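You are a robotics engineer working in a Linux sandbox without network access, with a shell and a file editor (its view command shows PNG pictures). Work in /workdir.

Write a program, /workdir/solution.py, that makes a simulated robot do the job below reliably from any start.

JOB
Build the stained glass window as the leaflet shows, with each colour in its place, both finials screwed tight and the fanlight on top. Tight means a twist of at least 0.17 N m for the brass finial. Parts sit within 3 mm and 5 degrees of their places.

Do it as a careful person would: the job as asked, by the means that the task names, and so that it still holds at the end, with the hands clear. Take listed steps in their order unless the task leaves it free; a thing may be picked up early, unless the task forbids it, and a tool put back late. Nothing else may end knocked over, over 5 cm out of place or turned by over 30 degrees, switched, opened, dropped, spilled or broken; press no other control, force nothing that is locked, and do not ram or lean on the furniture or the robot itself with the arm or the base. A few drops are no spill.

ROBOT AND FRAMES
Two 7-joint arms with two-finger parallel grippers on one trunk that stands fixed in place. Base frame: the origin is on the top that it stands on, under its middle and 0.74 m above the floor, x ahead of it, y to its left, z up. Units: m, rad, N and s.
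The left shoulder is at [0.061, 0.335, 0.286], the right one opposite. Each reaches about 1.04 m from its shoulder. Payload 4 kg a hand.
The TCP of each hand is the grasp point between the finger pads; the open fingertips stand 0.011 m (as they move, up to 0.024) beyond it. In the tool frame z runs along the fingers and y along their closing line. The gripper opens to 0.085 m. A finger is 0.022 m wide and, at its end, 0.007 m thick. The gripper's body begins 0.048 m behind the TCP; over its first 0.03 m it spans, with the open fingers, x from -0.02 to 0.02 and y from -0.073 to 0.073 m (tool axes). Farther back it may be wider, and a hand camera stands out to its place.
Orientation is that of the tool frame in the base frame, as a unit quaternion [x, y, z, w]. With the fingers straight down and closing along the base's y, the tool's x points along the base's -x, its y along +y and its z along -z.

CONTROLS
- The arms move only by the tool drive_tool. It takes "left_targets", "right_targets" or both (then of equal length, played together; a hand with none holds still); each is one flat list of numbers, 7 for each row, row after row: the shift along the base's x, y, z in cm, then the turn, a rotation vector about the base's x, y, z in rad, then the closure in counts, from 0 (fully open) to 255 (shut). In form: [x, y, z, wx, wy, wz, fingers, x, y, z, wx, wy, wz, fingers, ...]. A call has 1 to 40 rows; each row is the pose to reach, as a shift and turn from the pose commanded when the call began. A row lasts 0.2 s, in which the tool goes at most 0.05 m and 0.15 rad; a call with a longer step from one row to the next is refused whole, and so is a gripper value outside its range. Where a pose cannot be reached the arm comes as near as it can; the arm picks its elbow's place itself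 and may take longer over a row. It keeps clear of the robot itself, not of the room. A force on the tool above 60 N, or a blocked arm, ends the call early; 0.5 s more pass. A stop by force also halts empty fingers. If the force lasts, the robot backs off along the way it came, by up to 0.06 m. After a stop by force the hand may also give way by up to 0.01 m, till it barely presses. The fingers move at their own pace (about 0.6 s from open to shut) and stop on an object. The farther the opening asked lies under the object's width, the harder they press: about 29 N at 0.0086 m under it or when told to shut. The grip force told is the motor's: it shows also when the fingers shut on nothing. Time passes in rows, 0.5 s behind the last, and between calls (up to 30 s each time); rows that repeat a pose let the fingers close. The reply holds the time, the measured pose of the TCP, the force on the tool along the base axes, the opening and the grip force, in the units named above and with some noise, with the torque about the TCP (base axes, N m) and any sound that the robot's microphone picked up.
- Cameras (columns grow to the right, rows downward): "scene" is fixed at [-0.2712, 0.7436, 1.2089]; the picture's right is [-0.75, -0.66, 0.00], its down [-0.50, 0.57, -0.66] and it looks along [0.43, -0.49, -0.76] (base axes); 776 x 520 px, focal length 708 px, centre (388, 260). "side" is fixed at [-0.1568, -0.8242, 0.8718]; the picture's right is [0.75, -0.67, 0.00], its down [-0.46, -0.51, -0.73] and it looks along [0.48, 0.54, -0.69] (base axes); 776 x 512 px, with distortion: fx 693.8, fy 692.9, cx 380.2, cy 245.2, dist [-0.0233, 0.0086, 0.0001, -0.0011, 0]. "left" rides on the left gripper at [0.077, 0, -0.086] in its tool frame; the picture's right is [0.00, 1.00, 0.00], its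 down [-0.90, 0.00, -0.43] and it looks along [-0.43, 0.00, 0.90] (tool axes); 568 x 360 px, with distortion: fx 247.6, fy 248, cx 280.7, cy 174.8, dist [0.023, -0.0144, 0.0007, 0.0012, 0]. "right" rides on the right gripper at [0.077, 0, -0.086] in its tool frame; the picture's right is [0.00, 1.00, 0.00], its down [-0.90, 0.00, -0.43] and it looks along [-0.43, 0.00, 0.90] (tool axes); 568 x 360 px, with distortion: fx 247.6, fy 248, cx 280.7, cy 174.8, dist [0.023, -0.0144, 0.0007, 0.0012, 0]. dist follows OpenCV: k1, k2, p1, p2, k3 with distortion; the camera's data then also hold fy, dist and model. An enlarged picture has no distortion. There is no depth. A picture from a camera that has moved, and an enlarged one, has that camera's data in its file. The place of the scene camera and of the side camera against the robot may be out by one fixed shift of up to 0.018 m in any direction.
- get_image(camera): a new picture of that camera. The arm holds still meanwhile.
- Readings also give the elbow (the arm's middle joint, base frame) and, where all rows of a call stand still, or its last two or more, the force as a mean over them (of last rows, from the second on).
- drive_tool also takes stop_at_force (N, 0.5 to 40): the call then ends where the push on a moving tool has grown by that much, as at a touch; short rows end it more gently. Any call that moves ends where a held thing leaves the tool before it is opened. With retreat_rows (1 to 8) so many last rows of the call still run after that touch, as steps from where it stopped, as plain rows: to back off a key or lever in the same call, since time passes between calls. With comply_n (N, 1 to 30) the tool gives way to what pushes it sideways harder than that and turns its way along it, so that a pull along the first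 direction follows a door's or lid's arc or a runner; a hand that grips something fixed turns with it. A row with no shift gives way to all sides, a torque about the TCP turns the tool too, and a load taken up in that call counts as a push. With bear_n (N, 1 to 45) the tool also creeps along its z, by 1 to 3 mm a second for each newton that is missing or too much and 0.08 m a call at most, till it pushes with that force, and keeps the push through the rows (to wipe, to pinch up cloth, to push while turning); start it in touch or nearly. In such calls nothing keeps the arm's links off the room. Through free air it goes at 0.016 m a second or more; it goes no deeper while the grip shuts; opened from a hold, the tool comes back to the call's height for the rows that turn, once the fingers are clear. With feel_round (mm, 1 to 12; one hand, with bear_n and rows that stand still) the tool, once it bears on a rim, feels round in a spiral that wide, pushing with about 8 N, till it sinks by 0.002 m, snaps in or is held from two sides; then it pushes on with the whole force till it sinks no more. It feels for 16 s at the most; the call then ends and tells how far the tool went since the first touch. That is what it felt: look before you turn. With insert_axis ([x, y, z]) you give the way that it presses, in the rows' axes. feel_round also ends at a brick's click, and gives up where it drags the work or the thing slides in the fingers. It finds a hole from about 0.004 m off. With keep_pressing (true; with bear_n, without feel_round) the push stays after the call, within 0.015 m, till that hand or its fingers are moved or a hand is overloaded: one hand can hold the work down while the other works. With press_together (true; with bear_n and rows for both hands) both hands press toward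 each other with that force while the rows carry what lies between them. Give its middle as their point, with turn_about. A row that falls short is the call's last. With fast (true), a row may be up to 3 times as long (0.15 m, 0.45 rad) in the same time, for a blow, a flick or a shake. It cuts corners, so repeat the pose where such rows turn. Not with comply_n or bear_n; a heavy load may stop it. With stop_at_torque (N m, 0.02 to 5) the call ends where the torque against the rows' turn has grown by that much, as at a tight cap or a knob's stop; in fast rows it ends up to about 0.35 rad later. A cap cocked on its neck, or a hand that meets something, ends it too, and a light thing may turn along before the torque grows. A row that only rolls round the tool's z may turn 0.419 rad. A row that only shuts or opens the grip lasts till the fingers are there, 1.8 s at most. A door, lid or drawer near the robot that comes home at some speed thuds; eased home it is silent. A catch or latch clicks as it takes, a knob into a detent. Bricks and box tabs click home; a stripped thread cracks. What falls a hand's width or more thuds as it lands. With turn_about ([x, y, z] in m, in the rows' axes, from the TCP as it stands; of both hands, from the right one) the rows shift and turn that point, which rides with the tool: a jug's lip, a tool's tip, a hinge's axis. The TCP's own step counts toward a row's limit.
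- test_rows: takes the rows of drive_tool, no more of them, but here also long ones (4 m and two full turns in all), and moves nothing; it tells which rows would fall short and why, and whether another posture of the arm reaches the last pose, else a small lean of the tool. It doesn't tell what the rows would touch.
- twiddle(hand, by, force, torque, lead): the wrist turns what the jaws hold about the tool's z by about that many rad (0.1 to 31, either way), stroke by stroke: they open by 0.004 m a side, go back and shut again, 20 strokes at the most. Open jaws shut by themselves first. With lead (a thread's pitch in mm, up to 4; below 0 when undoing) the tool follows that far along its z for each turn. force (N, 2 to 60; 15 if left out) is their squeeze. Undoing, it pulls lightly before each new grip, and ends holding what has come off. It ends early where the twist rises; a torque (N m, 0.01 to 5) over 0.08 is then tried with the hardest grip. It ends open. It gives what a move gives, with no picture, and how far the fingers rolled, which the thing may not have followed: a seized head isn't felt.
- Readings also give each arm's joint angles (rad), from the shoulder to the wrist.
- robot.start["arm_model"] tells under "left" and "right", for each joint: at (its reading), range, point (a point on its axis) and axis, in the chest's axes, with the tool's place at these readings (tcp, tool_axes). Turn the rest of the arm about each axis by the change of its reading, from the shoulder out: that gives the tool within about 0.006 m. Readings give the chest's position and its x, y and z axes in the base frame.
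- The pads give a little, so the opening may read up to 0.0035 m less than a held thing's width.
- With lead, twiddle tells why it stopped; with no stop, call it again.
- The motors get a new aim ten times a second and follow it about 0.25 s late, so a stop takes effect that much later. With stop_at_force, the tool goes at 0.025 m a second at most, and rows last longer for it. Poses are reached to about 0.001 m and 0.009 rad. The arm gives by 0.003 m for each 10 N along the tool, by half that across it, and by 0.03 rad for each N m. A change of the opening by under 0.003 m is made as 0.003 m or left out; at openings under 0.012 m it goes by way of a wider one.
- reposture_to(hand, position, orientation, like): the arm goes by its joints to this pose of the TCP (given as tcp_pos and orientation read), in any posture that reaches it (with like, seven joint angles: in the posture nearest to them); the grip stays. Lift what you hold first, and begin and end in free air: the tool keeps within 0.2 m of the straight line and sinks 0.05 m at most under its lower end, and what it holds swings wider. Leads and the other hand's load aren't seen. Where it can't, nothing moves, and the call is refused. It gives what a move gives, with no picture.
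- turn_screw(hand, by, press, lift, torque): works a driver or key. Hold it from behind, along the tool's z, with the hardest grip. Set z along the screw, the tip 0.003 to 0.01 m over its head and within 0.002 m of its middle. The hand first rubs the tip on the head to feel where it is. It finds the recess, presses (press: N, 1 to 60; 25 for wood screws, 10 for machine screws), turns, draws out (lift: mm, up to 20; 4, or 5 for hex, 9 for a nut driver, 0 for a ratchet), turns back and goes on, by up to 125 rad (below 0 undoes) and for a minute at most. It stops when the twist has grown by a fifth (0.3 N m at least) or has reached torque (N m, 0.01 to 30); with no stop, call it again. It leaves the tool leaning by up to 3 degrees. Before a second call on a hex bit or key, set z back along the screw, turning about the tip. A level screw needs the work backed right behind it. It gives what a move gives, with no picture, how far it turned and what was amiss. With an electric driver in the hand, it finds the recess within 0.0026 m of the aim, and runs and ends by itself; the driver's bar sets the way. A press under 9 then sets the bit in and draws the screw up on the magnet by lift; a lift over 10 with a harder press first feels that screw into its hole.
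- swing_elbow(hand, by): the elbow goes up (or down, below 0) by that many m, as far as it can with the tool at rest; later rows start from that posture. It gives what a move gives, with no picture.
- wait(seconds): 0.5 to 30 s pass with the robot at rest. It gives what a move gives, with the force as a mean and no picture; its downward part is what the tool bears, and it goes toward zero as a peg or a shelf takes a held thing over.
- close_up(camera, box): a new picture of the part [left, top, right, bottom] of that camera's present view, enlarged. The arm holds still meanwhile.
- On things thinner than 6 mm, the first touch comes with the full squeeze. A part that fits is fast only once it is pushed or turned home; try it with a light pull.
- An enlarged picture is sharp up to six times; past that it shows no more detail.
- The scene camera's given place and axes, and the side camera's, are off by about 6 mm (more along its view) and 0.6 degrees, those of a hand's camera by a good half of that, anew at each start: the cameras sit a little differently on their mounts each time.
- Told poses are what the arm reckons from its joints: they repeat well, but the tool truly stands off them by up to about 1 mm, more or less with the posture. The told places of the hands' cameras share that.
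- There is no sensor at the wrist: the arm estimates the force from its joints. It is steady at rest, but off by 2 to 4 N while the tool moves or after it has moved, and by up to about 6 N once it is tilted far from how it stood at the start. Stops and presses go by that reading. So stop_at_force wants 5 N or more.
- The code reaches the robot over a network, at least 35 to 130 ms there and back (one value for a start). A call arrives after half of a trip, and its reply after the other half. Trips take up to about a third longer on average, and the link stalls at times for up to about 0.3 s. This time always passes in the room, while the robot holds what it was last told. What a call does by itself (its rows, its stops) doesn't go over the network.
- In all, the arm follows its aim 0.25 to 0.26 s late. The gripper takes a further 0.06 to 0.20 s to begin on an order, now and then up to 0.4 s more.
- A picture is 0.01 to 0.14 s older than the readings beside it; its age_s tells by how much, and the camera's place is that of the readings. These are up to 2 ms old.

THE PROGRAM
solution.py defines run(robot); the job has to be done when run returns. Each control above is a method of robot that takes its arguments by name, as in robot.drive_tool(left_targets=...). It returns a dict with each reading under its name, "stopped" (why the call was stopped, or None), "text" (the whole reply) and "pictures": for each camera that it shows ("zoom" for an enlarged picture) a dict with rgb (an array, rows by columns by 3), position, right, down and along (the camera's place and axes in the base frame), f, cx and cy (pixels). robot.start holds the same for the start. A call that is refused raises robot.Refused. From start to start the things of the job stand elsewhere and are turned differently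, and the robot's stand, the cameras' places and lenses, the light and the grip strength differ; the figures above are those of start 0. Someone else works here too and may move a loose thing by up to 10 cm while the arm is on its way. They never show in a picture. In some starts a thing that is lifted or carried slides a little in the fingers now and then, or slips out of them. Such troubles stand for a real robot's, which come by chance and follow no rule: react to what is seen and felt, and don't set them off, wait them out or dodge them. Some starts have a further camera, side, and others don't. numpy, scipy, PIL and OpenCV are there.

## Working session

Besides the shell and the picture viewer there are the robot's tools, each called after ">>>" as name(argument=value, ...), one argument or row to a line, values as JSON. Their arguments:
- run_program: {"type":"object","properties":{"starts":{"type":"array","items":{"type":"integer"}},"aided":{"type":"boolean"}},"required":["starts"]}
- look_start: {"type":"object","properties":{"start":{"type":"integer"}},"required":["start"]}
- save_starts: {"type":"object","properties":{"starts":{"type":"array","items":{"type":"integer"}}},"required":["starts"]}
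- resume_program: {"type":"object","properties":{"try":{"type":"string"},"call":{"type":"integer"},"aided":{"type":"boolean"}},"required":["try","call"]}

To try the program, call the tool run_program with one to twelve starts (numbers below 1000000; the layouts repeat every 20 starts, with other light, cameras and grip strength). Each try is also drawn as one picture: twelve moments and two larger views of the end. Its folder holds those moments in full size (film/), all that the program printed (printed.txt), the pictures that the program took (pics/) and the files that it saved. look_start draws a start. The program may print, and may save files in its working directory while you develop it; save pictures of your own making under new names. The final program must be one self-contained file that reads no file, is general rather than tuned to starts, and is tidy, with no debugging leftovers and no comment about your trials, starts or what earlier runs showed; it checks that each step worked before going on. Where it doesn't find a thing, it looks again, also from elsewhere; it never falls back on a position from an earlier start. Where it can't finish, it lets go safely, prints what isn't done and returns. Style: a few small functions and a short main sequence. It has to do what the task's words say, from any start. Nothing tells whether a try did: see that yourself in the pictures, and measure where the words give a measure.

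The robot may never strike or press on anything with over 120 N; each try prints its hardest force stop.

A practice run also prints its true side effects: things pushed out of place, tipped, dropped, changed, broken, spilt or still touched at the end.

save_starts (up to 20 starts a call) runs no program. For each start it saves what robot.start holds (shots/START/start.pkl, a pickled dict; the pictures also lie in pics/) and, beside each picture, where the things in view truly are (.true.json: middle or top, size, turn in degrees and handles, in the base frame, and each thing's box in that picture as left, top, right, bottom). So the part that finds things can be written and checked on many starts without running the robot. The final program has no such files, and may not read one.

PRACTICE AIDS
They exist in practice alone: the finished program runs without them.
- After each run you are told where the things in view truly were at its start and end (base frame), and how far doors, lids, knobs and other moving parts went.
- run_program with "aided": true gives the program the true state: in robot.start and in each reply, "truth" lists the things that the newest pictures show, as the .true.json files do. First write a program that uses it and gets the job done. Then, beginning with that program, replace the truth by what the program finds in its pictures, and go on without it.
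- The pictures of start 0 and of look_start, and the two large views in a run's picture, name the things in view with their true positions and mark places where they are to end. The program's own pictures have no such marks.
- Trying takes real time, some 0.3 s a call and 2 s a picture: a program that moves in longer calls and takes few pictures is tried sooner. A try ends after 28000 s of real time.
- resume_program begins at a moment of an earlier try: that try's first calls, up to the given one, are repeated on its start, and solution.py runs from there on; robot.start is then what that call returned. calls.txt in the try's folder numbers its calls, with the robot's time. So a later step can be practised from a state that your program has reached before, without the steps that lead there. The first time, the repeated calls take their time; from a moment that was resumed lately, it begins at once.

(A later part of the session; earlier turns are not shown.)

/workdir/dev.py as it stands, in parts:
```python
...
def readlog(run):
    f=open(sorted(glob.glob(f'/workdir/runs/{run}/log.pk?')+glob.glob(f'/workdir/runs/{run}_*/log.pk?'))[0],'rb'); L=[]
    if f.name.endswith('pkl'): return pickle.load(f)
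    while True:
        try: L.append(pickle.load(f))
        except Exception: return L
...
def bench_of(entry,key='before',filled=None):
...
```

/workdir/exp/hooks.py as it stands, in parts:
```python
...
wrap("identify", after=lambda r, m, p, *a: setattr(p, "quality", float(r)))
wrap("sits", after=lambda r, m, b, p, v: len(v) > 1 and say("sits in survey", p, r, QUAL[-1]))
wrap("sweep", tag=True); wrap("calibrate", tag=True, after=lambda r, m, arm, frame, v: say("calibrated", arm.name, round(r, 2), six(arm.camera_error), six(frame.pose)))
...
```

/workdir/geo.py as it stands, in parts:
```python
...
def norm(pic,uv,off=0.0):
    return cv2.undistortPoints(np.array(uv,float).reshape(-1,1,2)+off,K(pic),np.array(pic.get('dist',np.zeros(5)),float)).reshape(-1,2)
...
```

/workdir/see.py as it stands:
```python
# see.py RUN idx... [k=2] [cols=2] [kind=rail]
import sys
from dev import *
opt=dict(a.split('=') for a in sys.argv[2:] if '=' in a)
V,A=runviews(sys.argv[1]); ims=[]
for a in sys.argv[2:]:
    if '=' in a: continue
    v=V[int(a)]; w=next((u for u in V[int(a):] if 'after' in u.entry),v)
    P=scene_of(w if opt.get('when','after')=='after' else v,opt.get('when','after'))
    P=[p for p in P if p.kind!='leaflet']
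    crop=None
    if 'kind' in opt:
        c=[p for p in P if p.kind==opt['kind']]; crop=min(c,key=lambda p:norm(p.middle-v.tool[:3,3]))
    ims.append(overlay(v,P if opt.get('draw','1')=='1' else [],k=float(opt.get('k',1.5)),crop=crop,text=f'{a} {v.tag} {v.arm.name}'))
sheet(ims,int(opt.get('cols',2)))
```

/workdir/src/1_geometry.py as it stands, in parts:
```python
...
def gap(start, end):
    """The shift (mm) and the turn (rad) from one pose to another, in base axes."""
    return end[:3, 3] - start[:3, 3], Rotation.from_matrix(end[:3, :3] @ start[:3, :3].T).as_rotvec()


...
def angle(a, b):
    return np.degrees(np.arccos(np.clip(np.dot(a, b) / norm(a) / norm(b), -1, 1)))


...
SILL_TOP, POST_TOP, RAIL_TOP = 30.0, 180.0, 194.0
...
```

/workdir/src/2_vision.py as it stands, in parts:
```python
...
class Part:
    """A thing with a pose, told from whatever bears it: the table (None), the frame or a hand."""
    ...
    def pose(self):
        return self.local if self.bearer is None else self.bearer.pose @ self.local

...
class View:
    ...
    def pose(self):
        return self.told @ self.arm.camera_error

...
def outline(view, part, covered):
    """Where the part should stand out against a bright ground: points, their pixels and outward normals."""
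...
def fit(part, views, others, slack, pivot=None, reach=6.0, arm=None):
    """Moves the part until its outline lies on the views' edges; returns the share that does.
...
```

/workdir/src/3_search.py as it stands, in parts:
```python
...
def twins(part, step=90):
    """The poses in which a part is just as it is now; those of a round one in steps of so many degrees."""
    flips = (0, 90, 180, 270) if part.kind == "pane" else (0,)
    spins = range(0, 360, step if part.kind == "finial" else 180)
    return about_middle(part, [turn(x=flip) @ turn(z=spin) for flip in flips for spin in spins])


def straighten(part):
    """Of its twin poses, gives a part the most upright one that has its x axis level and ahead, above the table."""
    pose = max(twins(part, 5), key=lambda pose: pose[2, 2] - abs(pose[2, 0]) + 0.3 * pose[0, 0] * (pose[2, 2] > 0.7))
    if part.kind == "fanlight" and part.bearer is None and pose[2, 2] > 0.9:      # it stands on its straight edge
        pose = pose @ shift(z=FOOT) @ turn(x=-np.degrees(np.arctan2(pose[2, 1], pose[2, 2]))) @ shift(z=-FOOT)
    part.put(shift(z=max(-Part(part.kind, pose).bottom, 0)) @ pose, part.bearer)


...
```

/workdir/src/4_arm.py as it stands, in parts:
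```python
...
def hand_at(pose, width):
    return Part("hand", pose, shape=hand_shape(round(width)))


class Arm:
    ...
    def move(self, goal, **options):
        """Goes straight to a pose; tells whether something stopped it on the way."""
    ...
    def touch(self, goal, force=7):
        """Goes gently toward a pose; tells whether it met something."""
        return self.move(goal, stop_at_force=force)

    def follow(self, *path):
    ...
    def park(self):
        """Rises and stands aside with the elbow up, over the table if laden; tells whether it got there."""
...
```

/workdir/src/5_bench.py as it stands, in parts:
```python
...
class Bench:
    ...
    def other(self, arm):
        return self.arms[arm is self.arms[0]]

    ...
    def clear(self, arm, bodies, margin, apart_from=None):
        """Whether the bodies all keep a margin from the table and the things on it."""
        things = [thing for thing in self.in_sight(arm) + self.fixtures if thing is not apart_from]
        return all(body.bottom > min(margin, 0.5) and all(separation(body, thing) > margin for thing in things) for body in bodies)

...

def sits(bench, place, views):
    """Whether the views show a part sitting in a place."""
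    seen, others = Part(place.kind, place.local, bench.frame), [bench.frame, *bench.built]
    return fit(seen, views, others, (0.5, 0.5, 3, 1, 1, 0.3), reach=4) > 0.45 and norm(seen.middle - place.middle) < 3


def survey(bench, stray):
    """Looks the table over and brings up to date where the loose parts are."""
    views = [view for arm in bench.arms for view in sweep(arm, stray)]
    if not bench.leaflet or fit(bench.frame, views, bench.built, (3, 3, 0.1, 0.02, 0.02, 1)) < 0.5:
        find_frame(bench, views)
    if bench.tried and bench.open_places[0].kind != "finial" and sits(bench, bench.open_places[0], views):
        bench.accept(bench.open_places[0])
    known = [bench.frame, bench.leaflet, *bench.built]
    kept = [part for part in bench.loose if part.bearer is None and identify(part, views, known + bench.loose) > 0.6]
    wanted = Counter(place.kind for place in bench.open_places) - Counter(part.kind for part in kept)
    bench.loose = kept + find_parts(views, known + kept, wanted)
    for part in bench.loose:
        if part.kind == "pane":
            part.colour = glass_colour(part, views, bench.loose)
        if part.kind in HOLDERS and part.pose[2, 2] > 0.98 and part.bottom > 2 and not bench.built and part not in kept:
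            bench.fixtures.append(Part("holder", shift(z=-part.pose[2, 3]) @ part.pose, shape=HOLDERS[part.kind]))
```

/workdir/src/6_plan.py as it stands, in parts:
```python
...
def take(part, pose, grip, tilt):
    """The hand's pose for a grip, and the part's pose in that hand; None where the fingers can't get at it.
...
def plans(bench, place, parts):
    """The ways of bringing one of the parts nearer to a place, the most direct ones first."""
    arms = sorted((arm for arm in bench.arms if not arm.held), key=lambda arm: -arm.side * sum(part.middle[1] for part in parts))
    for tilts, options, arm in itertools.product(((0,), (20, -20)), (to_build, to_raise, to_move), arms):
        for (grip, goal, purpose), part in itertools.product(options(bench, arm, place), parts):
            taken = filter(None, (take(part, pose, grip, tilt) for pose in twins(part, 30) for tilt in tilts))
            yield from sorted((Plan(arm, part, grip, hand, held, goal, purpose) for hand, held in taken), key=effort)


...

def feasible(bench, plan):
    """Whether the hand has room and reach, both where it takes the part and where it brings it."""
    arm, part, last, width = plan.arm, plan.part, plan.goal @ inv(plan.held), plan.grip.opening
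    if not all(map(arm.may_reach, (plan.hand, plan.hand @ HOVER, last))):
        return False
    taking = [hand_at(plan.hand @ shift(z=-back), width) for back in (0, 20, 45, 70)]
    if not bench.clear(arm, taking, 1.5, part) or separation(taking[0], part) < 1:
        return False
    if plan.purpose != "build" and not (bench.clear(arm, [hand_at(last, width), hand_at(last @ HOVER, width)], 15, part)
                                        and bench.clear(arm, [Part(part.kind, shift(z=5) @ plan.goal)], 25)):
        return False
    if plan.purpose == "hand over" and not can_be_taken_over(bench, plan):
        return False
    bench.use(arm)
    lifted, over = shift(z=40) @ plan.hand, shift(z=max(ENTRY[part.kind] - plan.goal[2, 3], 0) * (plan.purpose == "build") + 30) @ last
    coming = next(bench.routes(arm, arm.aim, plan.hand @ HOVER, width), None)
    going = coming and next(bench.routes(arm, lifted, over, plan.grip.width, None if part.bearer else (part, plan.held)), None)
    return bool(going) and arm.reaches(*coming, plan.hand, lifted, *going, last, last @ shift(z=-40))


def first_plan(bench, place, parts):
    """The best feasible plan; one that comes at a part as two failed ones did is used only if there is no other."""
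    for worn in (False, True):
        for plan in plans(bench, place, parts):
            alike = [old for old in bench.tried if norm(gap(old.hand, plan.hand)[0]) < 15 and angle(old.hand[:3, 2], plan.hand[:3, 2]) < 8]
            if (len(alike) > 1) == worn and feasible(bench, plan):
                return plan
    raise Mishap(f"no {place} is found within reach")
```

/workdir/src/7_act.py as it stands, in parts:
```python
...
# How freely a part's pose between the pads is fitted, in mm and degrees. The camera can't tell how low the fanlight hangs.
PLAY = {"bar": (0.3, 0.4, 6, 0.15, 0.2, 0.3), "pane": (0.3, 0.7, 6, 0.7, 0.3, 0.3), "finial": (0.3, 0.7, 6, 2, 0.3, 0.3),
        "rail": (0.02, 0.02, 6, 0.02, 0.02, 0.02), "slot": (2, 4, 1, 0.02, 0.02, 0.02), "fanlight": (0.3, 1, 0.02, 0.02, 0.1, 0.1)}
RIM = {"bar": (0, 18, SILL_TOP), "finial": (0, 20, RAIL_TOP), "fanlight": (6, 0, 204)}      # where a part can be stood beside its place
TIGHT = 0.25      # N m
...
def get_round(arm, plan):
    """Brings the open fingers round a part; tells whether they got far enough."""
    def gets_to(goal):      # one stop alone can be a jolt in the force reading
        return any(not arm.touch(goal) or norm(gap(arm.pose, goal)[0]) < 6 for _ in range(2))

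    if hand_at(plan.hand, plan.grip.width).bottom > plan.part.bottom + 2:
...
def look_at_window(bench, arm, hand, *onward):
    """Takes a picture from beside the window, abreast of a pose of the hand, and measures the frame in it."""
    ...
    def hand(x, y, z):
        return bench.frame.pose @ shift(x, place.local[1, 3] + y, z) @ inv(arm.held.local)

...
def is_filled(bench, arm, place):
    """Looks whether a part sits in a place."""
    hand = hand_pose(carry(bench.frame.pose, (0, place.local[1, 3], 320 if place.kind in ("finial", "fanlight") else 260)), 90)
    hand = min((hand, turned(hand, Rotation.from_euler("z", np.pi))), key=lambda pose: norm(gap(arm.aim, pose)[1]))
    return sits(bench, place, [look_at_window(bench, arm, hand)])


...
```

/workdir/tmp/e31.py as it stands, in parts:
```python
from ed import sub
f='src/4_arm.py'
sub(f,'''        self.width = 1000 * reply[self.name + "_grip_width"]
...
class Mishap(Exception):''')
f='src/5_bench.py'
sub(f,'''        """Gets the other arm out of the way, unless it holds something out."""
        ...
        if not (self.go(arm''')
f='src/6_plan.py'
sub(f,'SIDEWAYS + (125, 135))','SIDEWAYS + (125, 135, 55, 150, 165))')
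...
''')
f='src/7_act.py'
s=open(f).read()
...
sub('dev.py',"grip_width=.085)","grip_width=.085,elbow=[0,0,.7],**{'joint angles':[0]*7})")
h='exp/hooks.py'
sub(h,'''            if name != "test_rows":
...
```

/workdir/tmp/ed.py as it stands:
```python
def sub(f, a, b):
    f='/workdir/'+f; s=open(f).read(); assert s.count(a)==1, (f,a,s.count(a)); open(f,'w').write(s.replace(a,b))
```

```bash
cd /workdir && grep -v "posture\|swing_elbow" runs/027_start47/printed.txt | awk '/#1129/{f=1} f' | grep -v '^$' | grep -v "fanlight \[\|changed by\|unreach" | cut -c1-170 | head -60; cat tmp/why.py
```

```text
#1129 t=1373     twiddle the grip shut on nothing ['heard: thud', 'fingers rolled: 6.283', '[0.2815, -0.1055, 0.2464]']
#1129 t=1373    screwed False
the finial does not sit in its place
#1196 t=1441 survey: frame [280.69  18.93  -0.05] leaflet [ 439.93 -414.93    1.06] 3 loose of 3 pic 219
#1196 t=1441      finial [225. 261.  17.] up [-0.99  0.1  -0.07] 0.88 
#1196 t=1441      finial [ 421. -293.   16.] up [-0.48  0.32 -0.82] 0.65 
#1196 t=1441 ==== place finial [-125.  194.]
#1447 t=1588 inspected finial q 0.95 moved [-0.4  4.7 -3.1] turned 31 144 up [-0.32  0.76 -0.56]  pics 220 222
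no finial is found within reach
#1511 t=1673 survey: frame [280.63  18.8   -0.16] leaflet [ 439.93 -414.93    1.06] 3 loose of 3 pic 240
#1511 t=1673      finial [225. 261.  18.] up [-0.99  0.1  -0.07] 0.88 
#1511 t=1673      finial [ 422. -290.   12.] up [-0.35  0.74 -0.57] 0.66 
#1511 t=1673 ==== place finial [-125.  194.]
#1776 t=1807 inspected finial q 1.08 moved [0.1 0.  1.9] turned 2 1 up [-0.99  0.09 -0.05]  pics 241 243
#1777 t=1807 pick left finial [225. 261.  20.] set down approach [-0.29  0.03 -0.96] cam [ 0.95 -0.11 -0.29] goal [411.  78.  12.]
#1785 t=1818 picked w=24.3 off plan [-0.    1.48 -0.16]
#1785 t=1818 set down finial [410.79  78.45  12.41 -90.     0.     0.  ]
#1794 t=1832 ==== place finial [-125.  194.]
#1809 t=1848 inspected finial q 0.94 moved [0.7 0.3 0.4] turned 5 179 up [-0.02  1.    0.1 ]  pics 244 246
#1810 t=1848 pick left finial [410.  99.  13.] set down approach [-0.02 -0.63 -0.78] cam [-0.02 -0.78  0.63] goal [411. -12.   0.]
#1818 t=1859 picked w=24.3 off plan [0.   1.89 0.66]
#1818 t=1859 set down finial [410.54 -11.55   0.43   0.     0.     0.  ]
#1826 t=1871 ==== place finial [-125.  194.]
#1827 t=1872     drive_tool  ['left hand out of reach, approached as far as the arm can: row 2 (row 2: joint 6 at its end (1 is at the shoulder); short by 0.034 m and 0.0
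#1842 t=1891 inspected finial q 1.0 moved [ 1.3 -0.1  0.3] turned 0 0 up [ 0.01 -0.01  1.  ]  pics 247 249
#1843 t=1891 pick right finial [411. -12.  20.] build approach [-0.    0.01 -1.  ] cam [ 0.5  -0.87 -0.01] goal [ 280. -106.  194.]
#1849 t=1899 picked w=24.0 off plan [ 0.    0.13 -0.27]
#1853 t=1902    frame q 0.92 moved [0.57 0.76 0.05 0.13] pic 250
#1853 t=1902    held q 0.83 moved [ 0.    0.75 -0.68  1.37 -0.   -0.  ] 
#1856 t=1906    sounded [ 0.    0.   -0.74]
#1858 t=1908    in [-0.94  0.27  5.  ]
#1859 t=1978     twiddle  ['fingers rolled: 16.057', '[0.2808, -0.1048, 0.2291]']
#1860 t=2048     twiddle  ['fingers rolled: 15.708', '[0.2803, -0.1054, 0.2262]']
#1861 t=2086     twiddle the twist at the wrist rose to the torque asked for ['fingers rolled: 5.62', '[0.2805, -0.1052, 0.2253]']
#1862 t=2098     twiddle the twist at the wrist rose to the torque asked for ['fingers rolled: 0.017', '[0.2803, -0.1051, 0.2252]']
#1862 t=2098    screwed True
#1868 t=2103    frame q 0.93 moved [-0.57  0.1  -0.02  0.08] pic 251
#1868 t=2103    filled q 0.83 
#1868 t=2103 ==== place finial [125. 194.]
no finial is found within reach
#1932 t=2185 survey: frame [280.79  19.17  -0.09] leaflet [ 439.93 -414.93    1.06] 2 loose of 2 pic 269
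#1932 t=2185      finial [ 422. -290.   13.] up [-0.31  0.73 -0.61] 0.78 
#1932 t=2185 ==== place finial [125. 194.]
no finial is found within reach
#1994 t=2261 survey: frame [280.8   19.15  -0.11] leaflet [ 439.93 -414.93    1.06] 2 loose of 2 pic 287
#1994 t=2261      finial [ 422. -290.   13.] up [-0.32  0.71 -0.63] 0.71 
#1994 t=2261 ==== place finial [125. 194.]
no finial is found within reach
#2056 t=2345 survey: frame [280.75  18.78  -0.02] leaflet [ 439.93 -414.93    1.06] 2 loose of 2 pic 305
#2056 t=2345      finial [ 422. -290.   13.] up [-0.31  0.72 -0.62] 0.76 
#2056 t=2345 ==== place finial [125. 194.]
no finial is found within reach
#2118 t=2421 survey: frame [280.83  18.73  -0.14] leaflet [ 439.93 -414.93    1.06] 2 loose of 2 pic 323
#2118 t=2421      finial [ 422. -290.   13.] up [-0.3   0.74 -0.61] 0.78 
#2118 t=2421 ==== place finial [125. 194.]
no finial is found within reach
#2180 t=2498 survey: frame [280.82  18.92  -0.03] leaflet [ 439.93 -414.93    1.06] 2 loose of 2 pic 341
#2180 t=2498      finial [ 422. -289.   13.] up [-0.3   0.72 -0.62] 0.7 
#2180 t=2498 ==== place finial [125. 194.]
no finial is found within reach
# why.py RUN idx key kind: reasons why plans are rejected
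import sys
from dev import *
run,i,key,kind=sys.argv[1:5]
L=readlog(run); e=L[int(i)]; b=bench_of(e,key)
for a in b.arms: a.pose=a.aim=a.rest
parts=[p for p in b.loose if p.kind==kind and (kind not in('pane','bar') or p.pose[2,2]<.9)]
place=[p for p in b.open_places if p.kind==kind][-1]; part=parts[0]; straighten(part); print(part,six(part.pose),part.bottom)
def w(arm,hs,skip=part): return min((round(separation(h,t)),t.kind) for t in b.in_sight(arm)+b.fixtures if t is not skip for h in hs)
C=Counter()
for plan in plans(b,place,[part]):
    arm,hand,width=plan.arm,plan.hand,plan.grip.opening; last=plan.goal@inv(plan.held)
    taking=[hand_at(hand@shift(z=-back),width) for back in (0,20,45,70)]
    r=[arm.may_reach(p) for p in (hand,hand@HOVER,last)]
    if not all(r): why='reach %s'%[int(x) for x in r]
    elif not b.clear(arm,taking,1.5,part): why='taking %s'%(w(arm,taking)[1] if taking[0].bottom>.5 else 'table')
    elif separation(taking[0],part)<1: why='part'
    elif plan.purpose!='build' and not b.clear(arm,[hand_at(last,width),hand_at(last@HOVER,width)],15,part): why='goal hand %s'%(w(arm,[hand_at(last,width)])[1] if hand_at(last,width).bottom>.5 else 'table')
    elif plan.purpose!='build' and not b.clear(arm,[Part(kind,shift(z=5)@plan.goal)],25): why='goal load %s'%w(arm,[Part(kind,shift(z=5)@plan.goal)],None)[1]
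    elif plan.purpose=='hand over' and not can_be_taken_over(b,plan): why='taker'
    else: why='OK' if feasible(b,plan) else 'route'
    C[arm.name,plan.purpose,why]+=1
for k in sorted(C): print(k,C[k])
```

```bash
cd /workdir && ./py tmp/why.py 027_start47 341 after finial; ./py see.py 027_start47 220 221 222 cols=2 k=1.5 >/dev/null
```

```text
finial [ 427.96 -304.19   24.49   28.45 -150.28  -74.15] 0.0
('left', 'set down', 'reach [0, 0, 0]') 826
('left', 'set down', 'reach [0, 0, 1]') 1766
('left', 'set down', 'reach [1, 0, 0]') 162
('left', 'set down', 'reach [1, 0, 1]') 378
('left', 'set down', 'reach [1, 1, 0]') 482
('left', 'set down', 'taking finial') 72
('left', 'set down', 'taking leaflet') 892
('left', 'set down', 'taking rail') 33
('left', 'set down', 'taking table') 33
('right', 'set down', 'reach [0, 0, 0]') 42
('right', 'set down', 'reach [0, 0, 1]') 66
('right', 'set down', 'reach [1, 0, 0]') 42
('right', 'set down', 'reach [1, 0, 1]') 66
('right', 'set down', 'reach [1, 1, 0]') 1606
('right', 'set down', 'taking finial') 64
('right', 'set down', 'taking leaflet') 2694
('right', 'set down', 'taking rail') 32
('right', 'set down', 'taking table') 32
```

View /workdir/tmp/a.png

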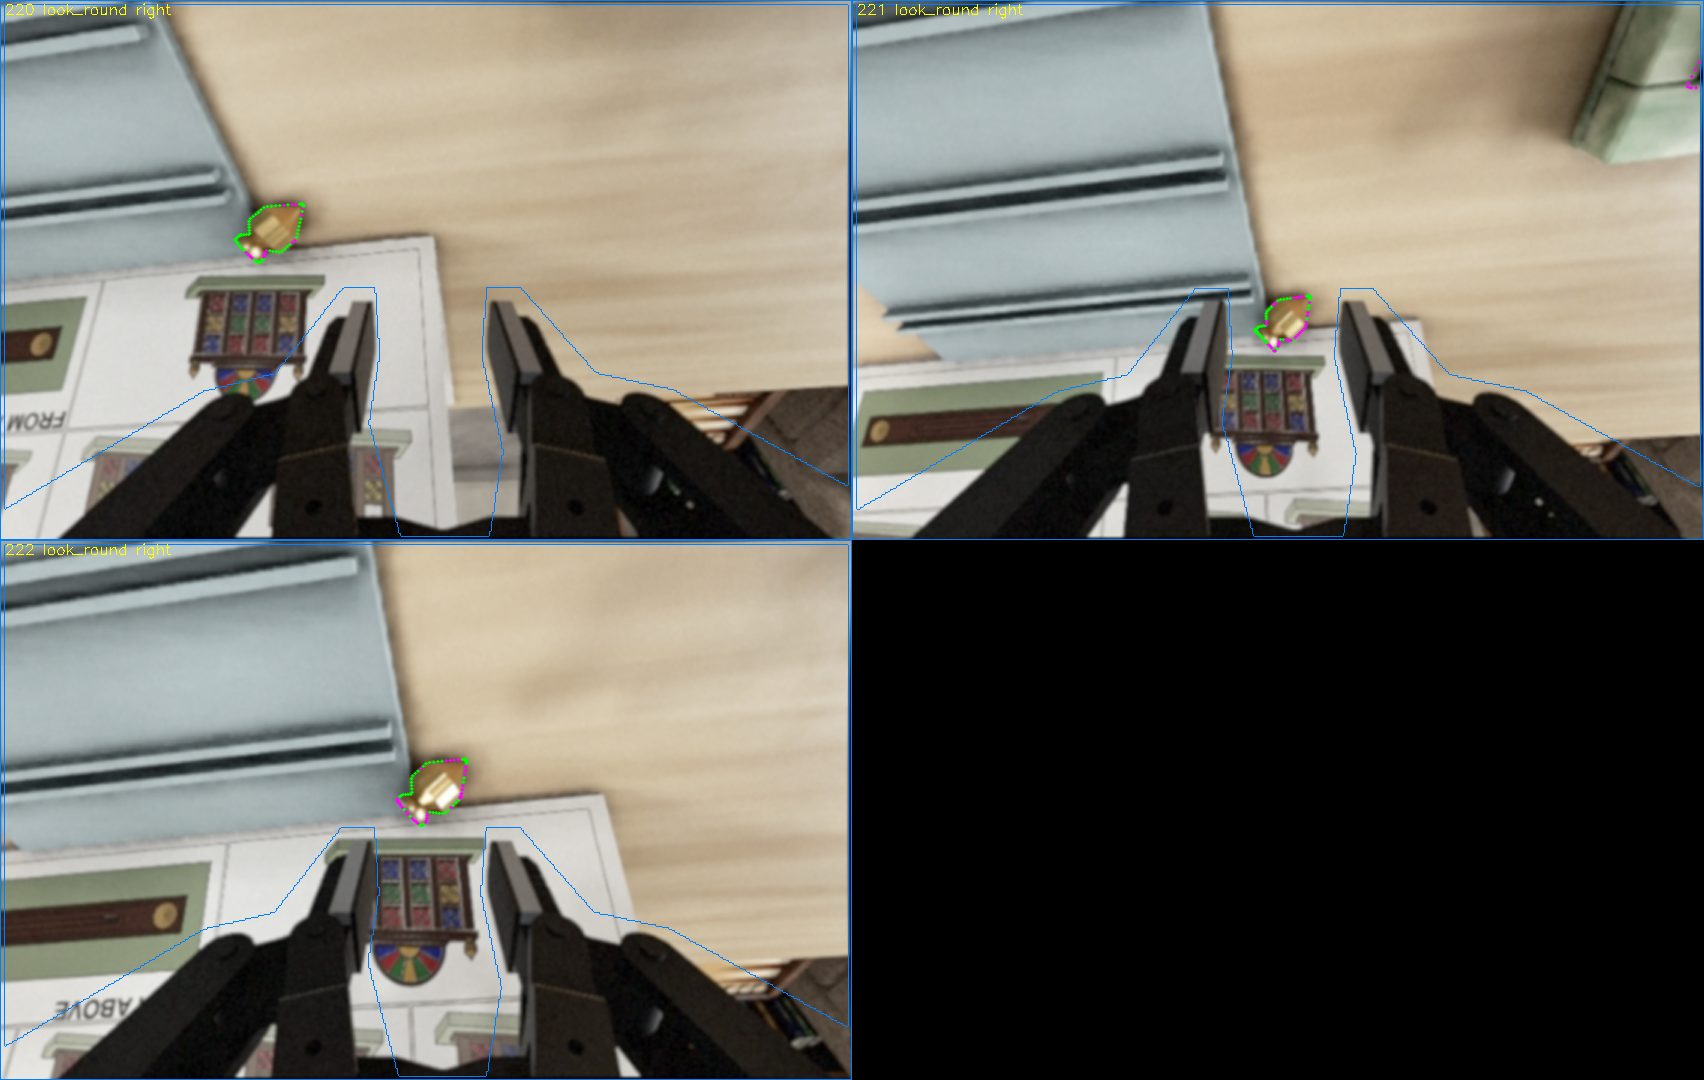

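```bash
cd /workdir && grep -v "posture\|swing_elbow" runs/027_start51/printed.txt | awk '/place rail/{f=1} f' | grep -v '^$' | grep -v "fanlight \[\|changed by\|unreach" | cut -c1-170 | head -48
```

```text
#914 t=1122 ==== place rail [  0. 180.]
#931 t=1146 inspected rail q 0.94 moved [ 0.7  1.3 -1. ] turned 14 14 up [-0.  0.  1.]  pics 167 169
#932 t=1146 pick left rail [375. 428.  28.] build approach [ 0.  0. -1.] cam [1.   0.03 0.  ] goal [387.  20. 180.]
#938 t=1154 picked w=24.0 off plan [-0.   -0.2   0.23]
#944 t=1161    frame q 0.85 moved [1.52 0.02 0.01 0.32] pic 170
#944 t=1161    held q 0.84 moved [ 0.05  0.09 -0.02  0.   -0.    0.01] 
#956 t=1177    in [-0.91 -0.67  0.79]
#962 t=1181    frame q 0.81 moved [-0.99  0.   -0.   -0.03] pic 171
#962 t=1181    filled q 0.94 
#962 t=1181 ==== place finial [-125.  194.]
#975 t=1193 inspected finial q 0.97 moved [ 0.7 -0.4 -0.3] turned 7 180 up [-0.46 -0.89 -0.03]  pics 172 174
#986 t=1200 inspected finial q 0.92 moved [0.2 0.  0.1] turned 1 1 up [-0.45 -0.89 -0.05]  pics 172 177
#987 t=1200 pick left finial [243.  65.  12.] set down approach [ 0.03  0.05 -1.  ] cam [0.47 0.88 0.06] goal [517.  81.  12.]
#995 t=1211 picked w=24.8 off plan [0.   1.37 1.15]
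#995 t=1211 set down finial [516.54  81.5   11.98 -90.     0.     0.  ]
#1008 t=1230 ==== place finial [-125.  194.]
#1025 t=1243 inspected finial q 0.96 moved [ 4.2 -0.2  0.9] turned 5 1 up [-0.02  1.    0.08]  pics 178 180
#1029 t=1243 pick left finial [521. 100.  14.] set down approach [ 0.04 -0.64 -0.77] cam [ 0.05 -0.77  0.64] goal [518.  -8.  -0.]
#1037 t=1254 picked w=24.8 off plan [ 0.    1.   -0.13]
#1037 t=1254 set down finial [517.57  -8.49  -0.05   0.     0.   180.  ]
#1047 t=1272 ==== place finial [-125.  194.]
#1061 t=1285 inspected finial q 0.99 moved [-0.2  0.6 -0.8] turned 1 175 up [-0.01  0.01  1.  ]  pics 181 183
#1077 t=1306 inspected finial q 0.97 moved [-0.1 -0.3 -0. ] turned 0 5 up [-0.01  0.01  1.  ]  pics 181 186
#1078 t=1306 pick right finial [517.  -9.  20.] build approach [ 0.01 -0.01 -1.  ] cam [ 0.5  -0.87  0.01] goal [ 389. -105.  194.]
#1084 t=1314 picked w=24.4 off plan [ 0.    0.66 -0.22]
#1089 t=1320    frame q 0.91 moved [-0.89  0.28  0.01 -0.15] pic 187
#1089 t=1320    held q 0.76 moved [-0.35  1.04 -1.4   2.17 -0.    0.  ] 
#1092 t=1325    sounded [ 0.   -0.   -0.53]
#1126 t=1359    NOT IN [-0.31  0.24 39.61]
#1129 t=1361    frame q 0.9 moved [ 0.9  -0.02 -0.   -0.  ] pic 188
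#1129 t=1361    held q 0.71 moved [-0.22  0.21  1.56  0.28  0.02  0.01] 
#1132 t=1367    sounded [-0.   -0.   -0.26]
#1134 t=1369    in [-0.77  0.13  5.31]
#1135 t=1428     twiddle  ['fingers rolled: 13.265', '[0.3884, -0.1051, 0.2264]']
#1136 t=1499     twiddle  ['fingers rolled: 15.708', '[0.3888, -0.1051, 0.2241]']
#1137 t=1550     twiddle the twist at the wrist rose to the torque asked for ['fingers rolled: 8.762', '[0.3888, -0.1051, 0.2225]']
#1138 t=1561     twiddle the twist at the wrist rose to the torque asked for ['fingers rolled: 0.017', '[0.3889, -0.1055, 0.2224]']
#1138 t=1561    screwed True
#1144 t=1566    frame q 0.93 moved [ 0.37 -0.17 -0.   -0.02] pic 189
#1144 t=1566    filled q 0.72 
#1144 t=1566 ==== place finial [125. 194.]
#1159 t=1591 inspected finial q 0.88 moved [6.8 3.1 0.6] turned 161 19 up [0.95 0.27 0.15]  pics 190 192
#1183 t=1606 inspected finial q 0.88 moved [0.3 0.2 0.4] turned 4 176 up [0.93 0.34 0.14]  pics 190 195
#1210 t=1606 pick left finial [204. 351.  14.] set down approach [-0.53 -0.24 -0.81] cam [ 0.74  0.34 -0.58] goal [517.  81.  -0.]
#1218 t=1628 picked w=24.4 off plan [ 0.    8.74 -1.11]
#1218 t=1628 set down finial [517.1   81.2   -0.02   0.     0.     0.  ]
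#1230 t=1644 ==== place finial [125. 194.]
#1245 t=1658 inspected finial q 0.93 moved [-0.8 -1.2 -0.8] turned 1 5 up [ 0.   -0.02  1.  ]  pics 196 198
```

```bash
cd /workdir && PYTHONPATH=tmp python3 - <<'E'
from ed import sub
# A, F
sub('src/6_plan.py','''    for tilts, options, arm in itertools.product(((0,), (20, -20)), (to_build, to_raise, to_move), arms):
        for (grip, goal, purpose), part in itertools.product(options(bench, arm, place), parts):
            taken = filter(None, (take(part, pose, grip, tilt) for pose in twins(part, 30) for tilt in tilts))
''','''    stages = [(1, (0,), to_build), *itertools.product([None], ((0,), (20, -20)), (to_build, to_raise, to_move))]
    for (poses, tilts, options), arm in itertools.product(stages, arms):      # at first the part keeps the way that it faces
        for (grip, goal, purpose), part in itertools.product(options(bench, arm, place), parts):
            taken = filter(None, (take(part, pose, grip, tilt) for pose in twins(part, 30)[:poses] for tilt in tilts))
''')
sub('src/6_plan.py','''def feasible(bench, plan):
    """Whether the hand has room and reach, both where it takes the part and where it brings it."""''','''def feasible(bench, plan, margin):
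    """Whether the hand has reach and room, with a margin where it takes the part, and also where it brings it."""''')
sub('src/6_plan.py','''for back in (0, 20, 45, 70)]
    if not bench.clear(arm, taking, 1.5, part) or''','''for back in (0, 20, 45, 70)] + [hand_at(plan.hand, plan.grip.width)]
    if not bench.clear(arm, taking, margin, part) or''')
sub('src/6_plan.py','''    """The best feasible plan; one that comes at a part as two failed ones did is used only if there is no other."""
    for worn in (False, True):
        for plan in plans(bench, place, parts):
            alike = [old for old in bench.tried if norm(gap(old.hand, plan.hand)[0]) < 15 and angle(old.hand[:3, 2], plan.hand[:3, 2]) < 8]
            if (len(alike) > 1) == worn and feasible(bench, plan):
                return plan
''','''    """The best feasible plan.

    Failing that, the arms take a fresh posture; then a way that failed twice will do, and last a tight spot
    in which the barely open fingers may brush something.
    """
    for failures, tight in ((1, False), (1, False), (99, False), (2, True)):
        for plan in plans(bench, place, parts):
            if tight:
                plan = plan._replace(grip=plan.grip._replace(opening=plan.grip.width + 8))
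            alike = [old for old in bench.tried if norm(gap(old.hand, plan.hand)[0]) < 15 and angle(old.hand[:3, 2], plan.hand[:3, 2]) < 8]
            if len(alike) <= failures and feasible(bench, plan, -4 if tight else 1.5):
                return plan
        for arm in bench.arms:
            if not arm.held:
                arm.park()
''')
# C
sub('src/5_bench.py','''def sits(bench, place, views):
    """Whether the views show a part sitting in a place."""
    seen, others = Part(place.kind, place.local, bench.frame), [bench.frame, *bench.built]
    return fit(seen, views, others, (0.5, 0.5, 3, 1, 1, 0.3), reach=4) > 0.45 and norm(seen.middle - place.middle) < 3
''','''def sits(bench, place, views, needed):
    """Whether the views show a part sitting in a place, with the needed share of its outline."""
    seen = Part(place.kind, place.local, bench.frame)
    quality = fit(seen, views, [bench.frame, *bench.built], (0.5, 0.5, 3, 1, 1, 0.3), reach=4)
    off = seen.middle - place.middle
    return quality > needed and norm(off[:2]) < 3 and -6 < off[2] < 3      # it can't sit too low, but may seem to from above
''')
sub('src/5_bench.py','sits(bench, bench.open_places[0], views)','sits(bench, bench.open_places[0], views, 0.6)')
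sub('src/7_act.py','sits(bench, place, [look_at_window(bench, arm, hand)])','sits(bench, place, [look_at_window(bench, arm, hand)], 0.45)')
sub('exp/hooks.py','lambda r, m, b, p, v: len(v)','lambda r, m, b, p, v, n: len(v)')
# D, G
sub('src/7_act.py','''RIM = {"bar": (0, 18, SILL_TOP), "finial": (0, 20, RAIL_TOP), "fanlight": (6, 0, 204)}      # where a part can be stood beside its place''',
'''# Where a part can be stood beside its place: how far across, how far toward the middle, and how high.
RIM = {"bar": (0, 18, SILL_TOP), "rail": (8, 0, 206), "finial": (0, 20, RAIL_TOP), "fanlight": (6, 0, 204)}''')
sub('src/7_act.py','{"bar": (0.3, 0.4, 6, 0.15, 0.2, 0.3), "pane": (0.3, 0.7','{"bar": (0.5, 0.4, 6, 0.15, 0.2, 0.3), "pane": (0.5, 0.7')
# E
sub('src/4_arm.py','''        """Goes gently toward a pose; tells whether it met something."""
        return self.move(goal, stop_at_force=force)
''','''        """Goes gently toward a pose; tells whether it met something. One stop alone can be a jolt in the force reading."""
        for _ in range(5):
            before = self.pose
            if not self.move(goal, stop_at_force=force):
                return False
            if norm(gap(before, self.pose)[0]) < 2:
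                break
        return True
''')
sub('src/7_act.py','''    def gets_to(goal):      # one stop alone can be a jolt in the force reading
        return any(not arm.touch(goal) or norm(gap(arm.pose, goal)[0]) < 6 for _ in range(2))
''','''    def gets_to(goal):
        return not arm.touch(goal) or norm(gap(arm.pose, goal)[0]) < 6
''')
E
sed -i 's/feasible(b,plan)/feasible(b,plan,1.5)/' tmp/why.py; cat > tmp/t47.py <<'E'
import sys,time
from dev import *
run,i,key,kind=sys.argv[1:5]
L=readlog(run); e=L[int(i)]; b=bench_of(e,key)
for a in b.arms: a.pose=a.aim=a.rest
parts=[p for p in b.loose if p.kind==kind and (kind not in('pane','bar') or p.pose[2,2]<.9)]
place=[p for p in b.open_places if p.kind==kind][-1]; part=parts[0]; straighten(part)
t=time.time()
p=first_plan(b,place,[part]); print(p.arm.name,p.purpose,p.grip.opening,p.hand[:3,:3].T,time.time()-t)
E
./py tmp/t47.py 027_start47 341 after finial
```

```text
right set down 32 [[ 0.29 -0.74  0.61]
 [-0.93 -0.37 -0.  ]
 [ 0.22 -0.56 -0.79]] 19.352176904678345
```

```bash
cd /workdir && sed -i 's/k=(c-last-2)\/\/3/k=(c-last-2)\/\/4/' sm && ./mk && rm -rf runs/01[0-9]_*/pics runs/02[0-4]_*/pics
```

```text
(no output)
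```

>>> run_program(
  starts=[41,47,56,53,44,42],
)

```text
start 41: the program ran to its end; ended at 1964 s after 1366 calls; force stops 0; side effects: none; picture: runs/028_start41/film.png
truly, at the start (base frame, m): orosi window frame middle [0.38, -0.03, 0.103], turned -90.0 degrees; grooved bar middle [0.39, 0.32, 0.102], turned -90.0 degrees; grooved bar middle [0.39, 0.26, 0.102], turned -90.0 degrees; grooved bar middle [0.39, 0.2, 0.102], turned -90.0 degrees; red pane middle [0.405, -0.47, 0.033], turned -90.0 degrees; blue pane middle [0.405, -0.55, 0.033], turned -90.0 degrees; blue pane middle [0.48, -0.55, 0.033], turned -90.0 degrees; red pane middle [0.48, -0.39, 0.033], turned -90.0 degrees; yellow pane middle [0.33, -0.39, 0.033], turned -90.0 degrees; green pane middle [0.254, -0.47, 0.033], turned -90.0 degrees; green pane middle [0.33, -0.47, 0.033], turned -90.0 degrees; yellow pane middle [0.48, -0.47, 0.033], turned -90.0 degrees; blue pane middle [0.405, -0.39, 0.033], turned -90.0 degrees; red pane middle [0.255, -0.39, 0.033], turned -90.0 degrees; red pane middle [0.33, -0.55, 0.033], turned -90.0 degrees; blue pane middle [0.254, -0.55, 0.033], turned -90.0 degrees
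truly, at the end (base frame, m): orosi window frame middle [0.38, -0.03, 0.103], turned -90.0 degrees; grooved bar middle [0.38, -0.03, 0.099], turned -90.0 degrees; grooved bar middle [0.38, 0.031, 0.099], turned -90.0 degrees; grooved bar middle [0.38, -0.091, 0.099], turned -90.0 degrees; red pane middle [0.381, -0.061, 0.155], turned -90.0 degrees; blue pane middle [0.38, -0.122, 0.155], turned -90.0 degrees; blue pane middle [0.38, 0.0, 0.055], turned -90.0 degrees; red pane middle [0.38, 0.061, 0.055], turned -90.0 degrees; yellow pane middle [0.38, -0.122, 0.105], turned -90.0 degrees; green pane middle [0.38, -0.061, 0.105], turned -90.0 degrees; green pane middle [0.38, 0.0, 0.105], turned -90.0 degrees; yellow pane middle [0.381, 0.061, 0.105], turned -90.0 degrees; blue pane middle [0.38, 0.061, 0.155], turned -90.0 degrees; red pane middle [0.38, 0.0, 0.155], turned -90.0 degrees; red pane middle [0.38, -0.122, 0.055], turned -90.0 degrees; blue pane middle [0.38, -0.061, 0.055], turned -90.0 degrees

start 47: the program ran to its end; ended at 1580 s after 998 calls; force stops 0; side effects: none; picture: runs/028_start47/film.png
truly, at the start (base frame, m): orosi window frame middle [0.28, 0.02, 0.103], turned -90.0 degrees; grooved bar middle [0.29, 0.37, 0.102], turned -90.0 degrees; grooved bar middle [0.29, 0.31, 0.102], turned -90.0 degrees; grooved bar middle [0.29, 0.25, 0.102], turned -90.0 degrees; red pane middle [0.316, -0.423, 0.033], turned -90.0 degrees; blue pane middle [0.317, -0.503, 0.033], turned -90.0 degrees; blue pane middle [0.392, -0.502, 0.033], turned -90.0 degrees; red pane middle [0.391, -0.342, 0.033], turned -90.0 degrees; yellow pane middle [0.241, -0.343, 0.033], turned -90.0 degrees; green pane middle [0.166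, -0.424, 0.033], turned -90.0 degrees; green pane middle [0.241, -0.423, 0.033], turned -90.0 degrees; yellow pane middle [0.391, -0.422, 0.033], turned -90.0 degrees; blue pane middle [0.316, -0.343, 0.033], turned -90.0 degrees; red pane middle [0.165, -0.344, 0.033], turned -90.0 degrees; red pane middle [0.242, -0.503, 0.033], turned -90.0 degrees; blue pane middle [0.167, -0.504, 0.033], turned -90.0 degrees
truly, at the end (base frame, m): orosi window frame middle [0.28, 0.02, 0.103], turned -90.0 degrees; grooved bar middle [0.281, 0.081, 0.099], turned -90.0 degrees; grooved bar middle [0.28, 0.02, 0.099], turned -90.0 degrees; grooved bar middle [0.281, -0.041, 0.099], turned -90.0 degrees; red pane middle [0.281, -0.011, 0.155], turned -90.0 degrees; blue pane middle [0.281, -0.071, 0.155], turned -90.0 degrees; blue pane middle [0.28, -0.011, 0.055], turned -90.0 degrees; red pane middle [0.28, 0.111, 0.055], turned -90.0 degrees; yellow pane middle [0.28, 0.112, 0.105], turned -90.0 degrees; green pane middle [0.28, 0.05, 0.105], turned -90.0 degrees; green pane middle [0.281, -0.011, 0.105], turned -90.0 degrees; yellow pane middle [0.281, -0.072, 0.105], turned -90.0 degrees; blue pane middle [0.281, 0.05, 0.055], turned -90.0 degrees; red pane middle [0.281, 0.05, 0.155], turned 90.0 degrees; red pane middle [0.28, -0.072, 0.055], turned -90.0 degrees; blue pane middle [0.281, 0.111, 0.155], turned -90.0 degrees

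start 56: the program ran to its end; ended at 2013 s after 1434 calls; force stops 0; side effects: none; picture: runs/028_start56/film.png
truly, at the start (base frame, m): orosi window frame middle [0.38, 0.02, 0.103], turned -90.0 degrees; grooved bar middle [0.39, 0.37, 0.102], turned -90.0 degrees; grooved bar middle [0.39, 0.31, 0.102], turned -90.0 degrees; grooved bar middle [0.39, 0.25, 0.102], turned -90.0 degrees; red pane middle [0.405, -0.417, 0.033], turned -89.0 degrees; blue pane middle [0.407, -0.497, 0.033], turned -89.0 degrees; blue pane middle [0.482, -0.496, 0.033], turned -89.0 degrees; red pane middle [0.478, -0.336, 0.033], turned -89.0 degrees; yellow pane middle [0.328, -0.339, 0.033], turned -89.0 degrees; green pane middle [0.255, -0.421, 0.033], turned -89.0 degrees; green pane middle [0.33, -0.419, 0.033], turned -89.0 degrees; yellow pane middle [0.48, -0.416, 0.033], turned -89.0 degrees; blue pane middle [0.403, -0.337, 0.033], turned -89.0 degrees; red pane middle [0.253, -0.341, 0.033], turned -89.0 degrees; red pane middle [0.332, -0.499, 0.033], turned -89.0 degrees; blue pane middle [0.257, -0.501, 0.033], turned -89.0 degrees
truly, at the end (base frame, m): orosi window frame middle [0.38, 0.019, 0.103], turned -90.0 degrees; grooved bar middle [0.38, -0.041, 0.099], turned -90.0 degrees; grooved bar middle [0.38, 0.02, 0.099], turned -90.0 degrees; grooved bar middle [0.38, 0.081, 0.099], turned -90.0 degrees; red pane middle [0.381, -0.011, 0.155], turned -90.0 degrees; blue pane middle [0.38, -0.072, 0.155], turned -90.0 degrees; blue pane middle [0.38, -0.011, 0.055], turned -90.0 degrees; red pane middle [0.38, -0.072, 0.055], turned -90.0 degrees; yellow pane middle [0.38, -0.072, 0.105], turned -90.0 degrees; green pane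 middle [0.381, 0.05, 0.105], turned -90.0 degrees; green pane middle [0.38, -0.011, 0.105], turned -90.0 degrees; yellow pane middle [0.38, 0.111, 0.105], turned -90.0 degrees; blue pane middle [0.381, 0.111, 0.155], turned -90.0 degrees; red pane middle [0.38, 0.05, 0.155], turned -90.0 degrees; red pane middle [0.38, 0.111, 0.055], turned -90.0 degrees; blue pane middle [0.38, 0.05, 0.055], turned -90.0 degrees

start 53: the program ran to its end; ended at 1545 s after 1046 calls; force stops 0; side effects: none; picture: runs/028_start53/film.png
truly, at the start (base frame, m): orosi window frame middle [0.33, 0.02, 0.103], turned -90.0 degrees; grooved bar middle [0.34, 0.37, 0.102], turned -90.0 degrees; grooved bar middle [0.34, 0.31, 0.102], turned -90.0 degrees; grooved bar middle [0.34, 0.25, 0.102], turned -90.0 degrees; red pane middle [0.355, -0.42, 0.033], turned -90.0 degrees; blue pane middle [0.355, -0.5, 0.033], turned -90.0 degrees; blue pane middle [0.43, -0.5, 0.033], turned -90.0 degrees; red pane middle [0.43, -0.34, 0.033], turned -90.0 degrees; yellow pane middle [0.28, -0.34, 0.033], turned -90.0 degrees; green pane middle [0.205, -0.42, 0.033], turned -90.0 degrees; green pane middle [0.28, -0.42, 0.033], turned -90.0 degrees; yellow pane middle [0.43, -0.42, 0.033], turned -90.0 degrees; blue pane middle [0.355, -0.34, 0.033], turned -90.0 degrees; red pane middle [0.205, -0.34, 0.033], turned -90.0 degrees; red pane middle [0.28, -0.5, 0.033], turned -90.0 degrees; blue pane middle [0.204, -0.5, 0.033], turned -90.0 degrees
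truly, at the end (base frame, m): orosi window frame middle [0.329, 0.02, 0.103], turned -90.0 degrees; grooved bar middle [0.329, 0.02, 0.099], turned -90.0 degrees; grooved bar middle [0.329, 0.081, 0.099], turned -90.0 degrees; grooved bar middle [0.329, -0.041, 0.099], turned -90.0 degrees; red pane middle [0.33, -0.011, 0.155], turned -90.0 degrees; blue pane middle [0.329, -0.011, 0.055], turned -90.0 degrees; blue pane middle [0.329, 0.05, 0.055], turned -90.0 degrees; red pane middle [0.329, 0.111, 0.055], turned -90.0 degrees; yellow pane middle [0.329, 0.112, 0.105], turned -90.0 degrees; green pane middle [0.329, 0.05, 0.105], turned -90.0 degrees; green pane middle [0.33, -0.011, 0.105], turned -90.0 degrees; yellow pane middle [0.329, -0.072, 0.105], turned -90.0 degrees; blue pane middle [0.329, -0.072, 0.155], turned -90.0 degrees; red pane middle [0.329, 0.05, 0.155], turned -90.0 degrees; red pane middle [0.329, -0.072, 0.055], turned -90.0 degrees; blue pane middle [0.329, 0.111, 0.155], turned -90.0 degrees

start 44: the program ran to its end; ended at 1674 s after 1065 calls; force stops 0; side effects: none; picture: runs/028_start44/film.png
truly, at the start (base frame, m): orosi window frame middle [0.391, 0.025, 0.103], turned -89.0 degrees; grooved bar middle [0.39, 0.37, 0.102], turned -90.0 degrees; grooved bar middle [0.39, 0.31, 0.102], turned -90.0 degrees; grooved bar middle [0.39, 0.25, 0.102], turned -90.0 degrees; red pane middle [0.405, -0.42, 0.033], turned -90.0 degrees; blue pane middle [0.405, -0.5, 0.033], turned -90.0 degrees; blue pane middle [0.48, -0.5, 0.033], turned -90.0 degrees; red pane middle [0.48, -0.34, 0.033], turned -90.0 degrees; yellow pane middle [0.33, -0.34, 0.033], turned -90.0 degrees; green pane middle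 [0.255, -0.42, 0.033], turned -90.0 degrees; green pane middle [0.33, -0.42, 0.033], turned -90.0 degrees; yellow pane middle [0.48, -0.42, 0.033], turned -90.0 degrees; blue pane middle [0.405, -0.34, 0.033], turned -90.0 degrees; red pane middle [0.255, -0.34, 0.033], turned -90.0 degrees; red pane middle [0.33, -0.5, 0.033], turned -90.0 degrees; blue pane middle [0.254, -0.5, 0.033], turned -90.0 degrees
truly, at the end (base frame, m): orosi window frame middle [0.391, 0.025, 0.103], turned -89.0 degrees; grooved bar middle [0.39, 0.086, 0.099], turned -89.0 degrees; grooved bar middle [0.391, 0.025, 0.099], turned -89.0 degrees; grooved bar middle [0.393, -0.036, 0.099], turned -89.0 degrees; red pane middle [0.389, 0.117, 0.055], turned -89.0 degrees; blue pane middle [0.391, 0.055, 0.055], turned -89.0 degrees; blue pane middle [0.394, -0.067, 0.155], turned -89.0 degrees; red pane middle [0.393, -0.067, 0.055], turned -88.0 degrees; yellow pane middle [0.394, -0.067, 0.105], turned -89.0 degrees; green pane middle [0.39, 0.055, 0.105], turned -89.0 degrees; green pane middle [0.392, -0.006, 0.105], turned -88.0 degrees; yellow pane middle [0.389, 0.116, 0.105], turned -89.0 degrees; blue pane middle [0.39, 0.116, 0.155], turned -89.0 degrees; red pane middle [0.39, 0.055, 0.155], turned -89.0 degrees; red pane middle [0.392, -0.006, 0.155], turned -88.0 degrees; blue pane middle [0.392, -0.006, 0.055], turned -88.0 degrees

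start 42: the program ran to its end; ended at 1647 s after 1053 calls; force stops 0; side effects: none; picture: runs/028_start42/film.png
truly, at the start (base frame, m): orosi window frame middle [0.393, 0.028, 0.103], turned -93.0 degrees; grooved bar middle [0.39, 0.37, 0.102], turned -90.0 degrees; grooved bar middle [0.39, 0.31, 0.102], turned -90.0 degrees; grooved bar middle [0.39, 0.25, 0.102], turned -90.0 degrees; red pane middle [0.405, -0.42, 0.033], turned -90.0 degrees; blue pane middle [0.405, -0.5, 0.033], turned -90.0 degrees; blue pane middle [0.48, -0.5, 0.033], turned -90.0 degrees; red pane middle [0.48, -0.34, 0.033], turned -90.0 degrees; yellow pane middle [0.33, -0.34, 0.033], turned -90.0 degrees; green pane middle [0.255, -0.42, 0.033], turned -90.0 degrees; green pane middle [0.33, -0.42, 0.033], turned -90.0 degrees; yellow pane middle [0.48, -0.42, 0.033], turned -90.0 degrees; blue pane middle [0.405, -0.34, 0.033], turned -90.0 degrees; red pane middle [0.255, -0.34, 0.033], turned -90.0 degrees; red pane middle [0.33, -0.5, 0.033], turned -90.0 degrees; blue pane middle [0.254, -0.5, 0.033], turned -90.0 degrees
truly, at the end (base frame, m): orosi window frame middle [0.393, 0.029, 0.103], turned -93.0 degrees; grooved bar middle [0.39, -0.032, 0.099], turned -93.0 degrees; grooved bar middle [0.396, 0.09, 0.099], turned -93.0 degrees; grooved bar middle [0.393, 0.029, 0.099], turned -93.0 degrees; red pane middle [0.391, -0.002, 0.155], turned -93.0 degrees; blue pane middle [0.392, -0.002, 0.055], turned -93.0 degrees; blue pane middle [0.389, -0.063, 0.155], turned -93.0 degrees; red pane middle [0.397, 0.121, 0.055], turned -92.0 degrees; yellow pane middle [0.389, -0.063, 0.105], turned -93.0 degrees; green pane middle [0.394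, 0.059, 0.105], turned -93.0 degrees; green pane middle [0.391, -0.001, 0.105], turned -93.0 degrees; yellow pane middle [0.397, 0.121, 0.105], turned -93.0 degrees; blue pane middle [0.397, 0.121, 0.155], turned -93.0 degrees; red pane middle [0.395, 0.059, 0.155], turned -93.0 degrees; red pane middle [0.388, -0.063, 0.055], turned -93.0 degrees; blue pane middle [0.394, 0.059, 0.055], turned -93.0 degrees
```

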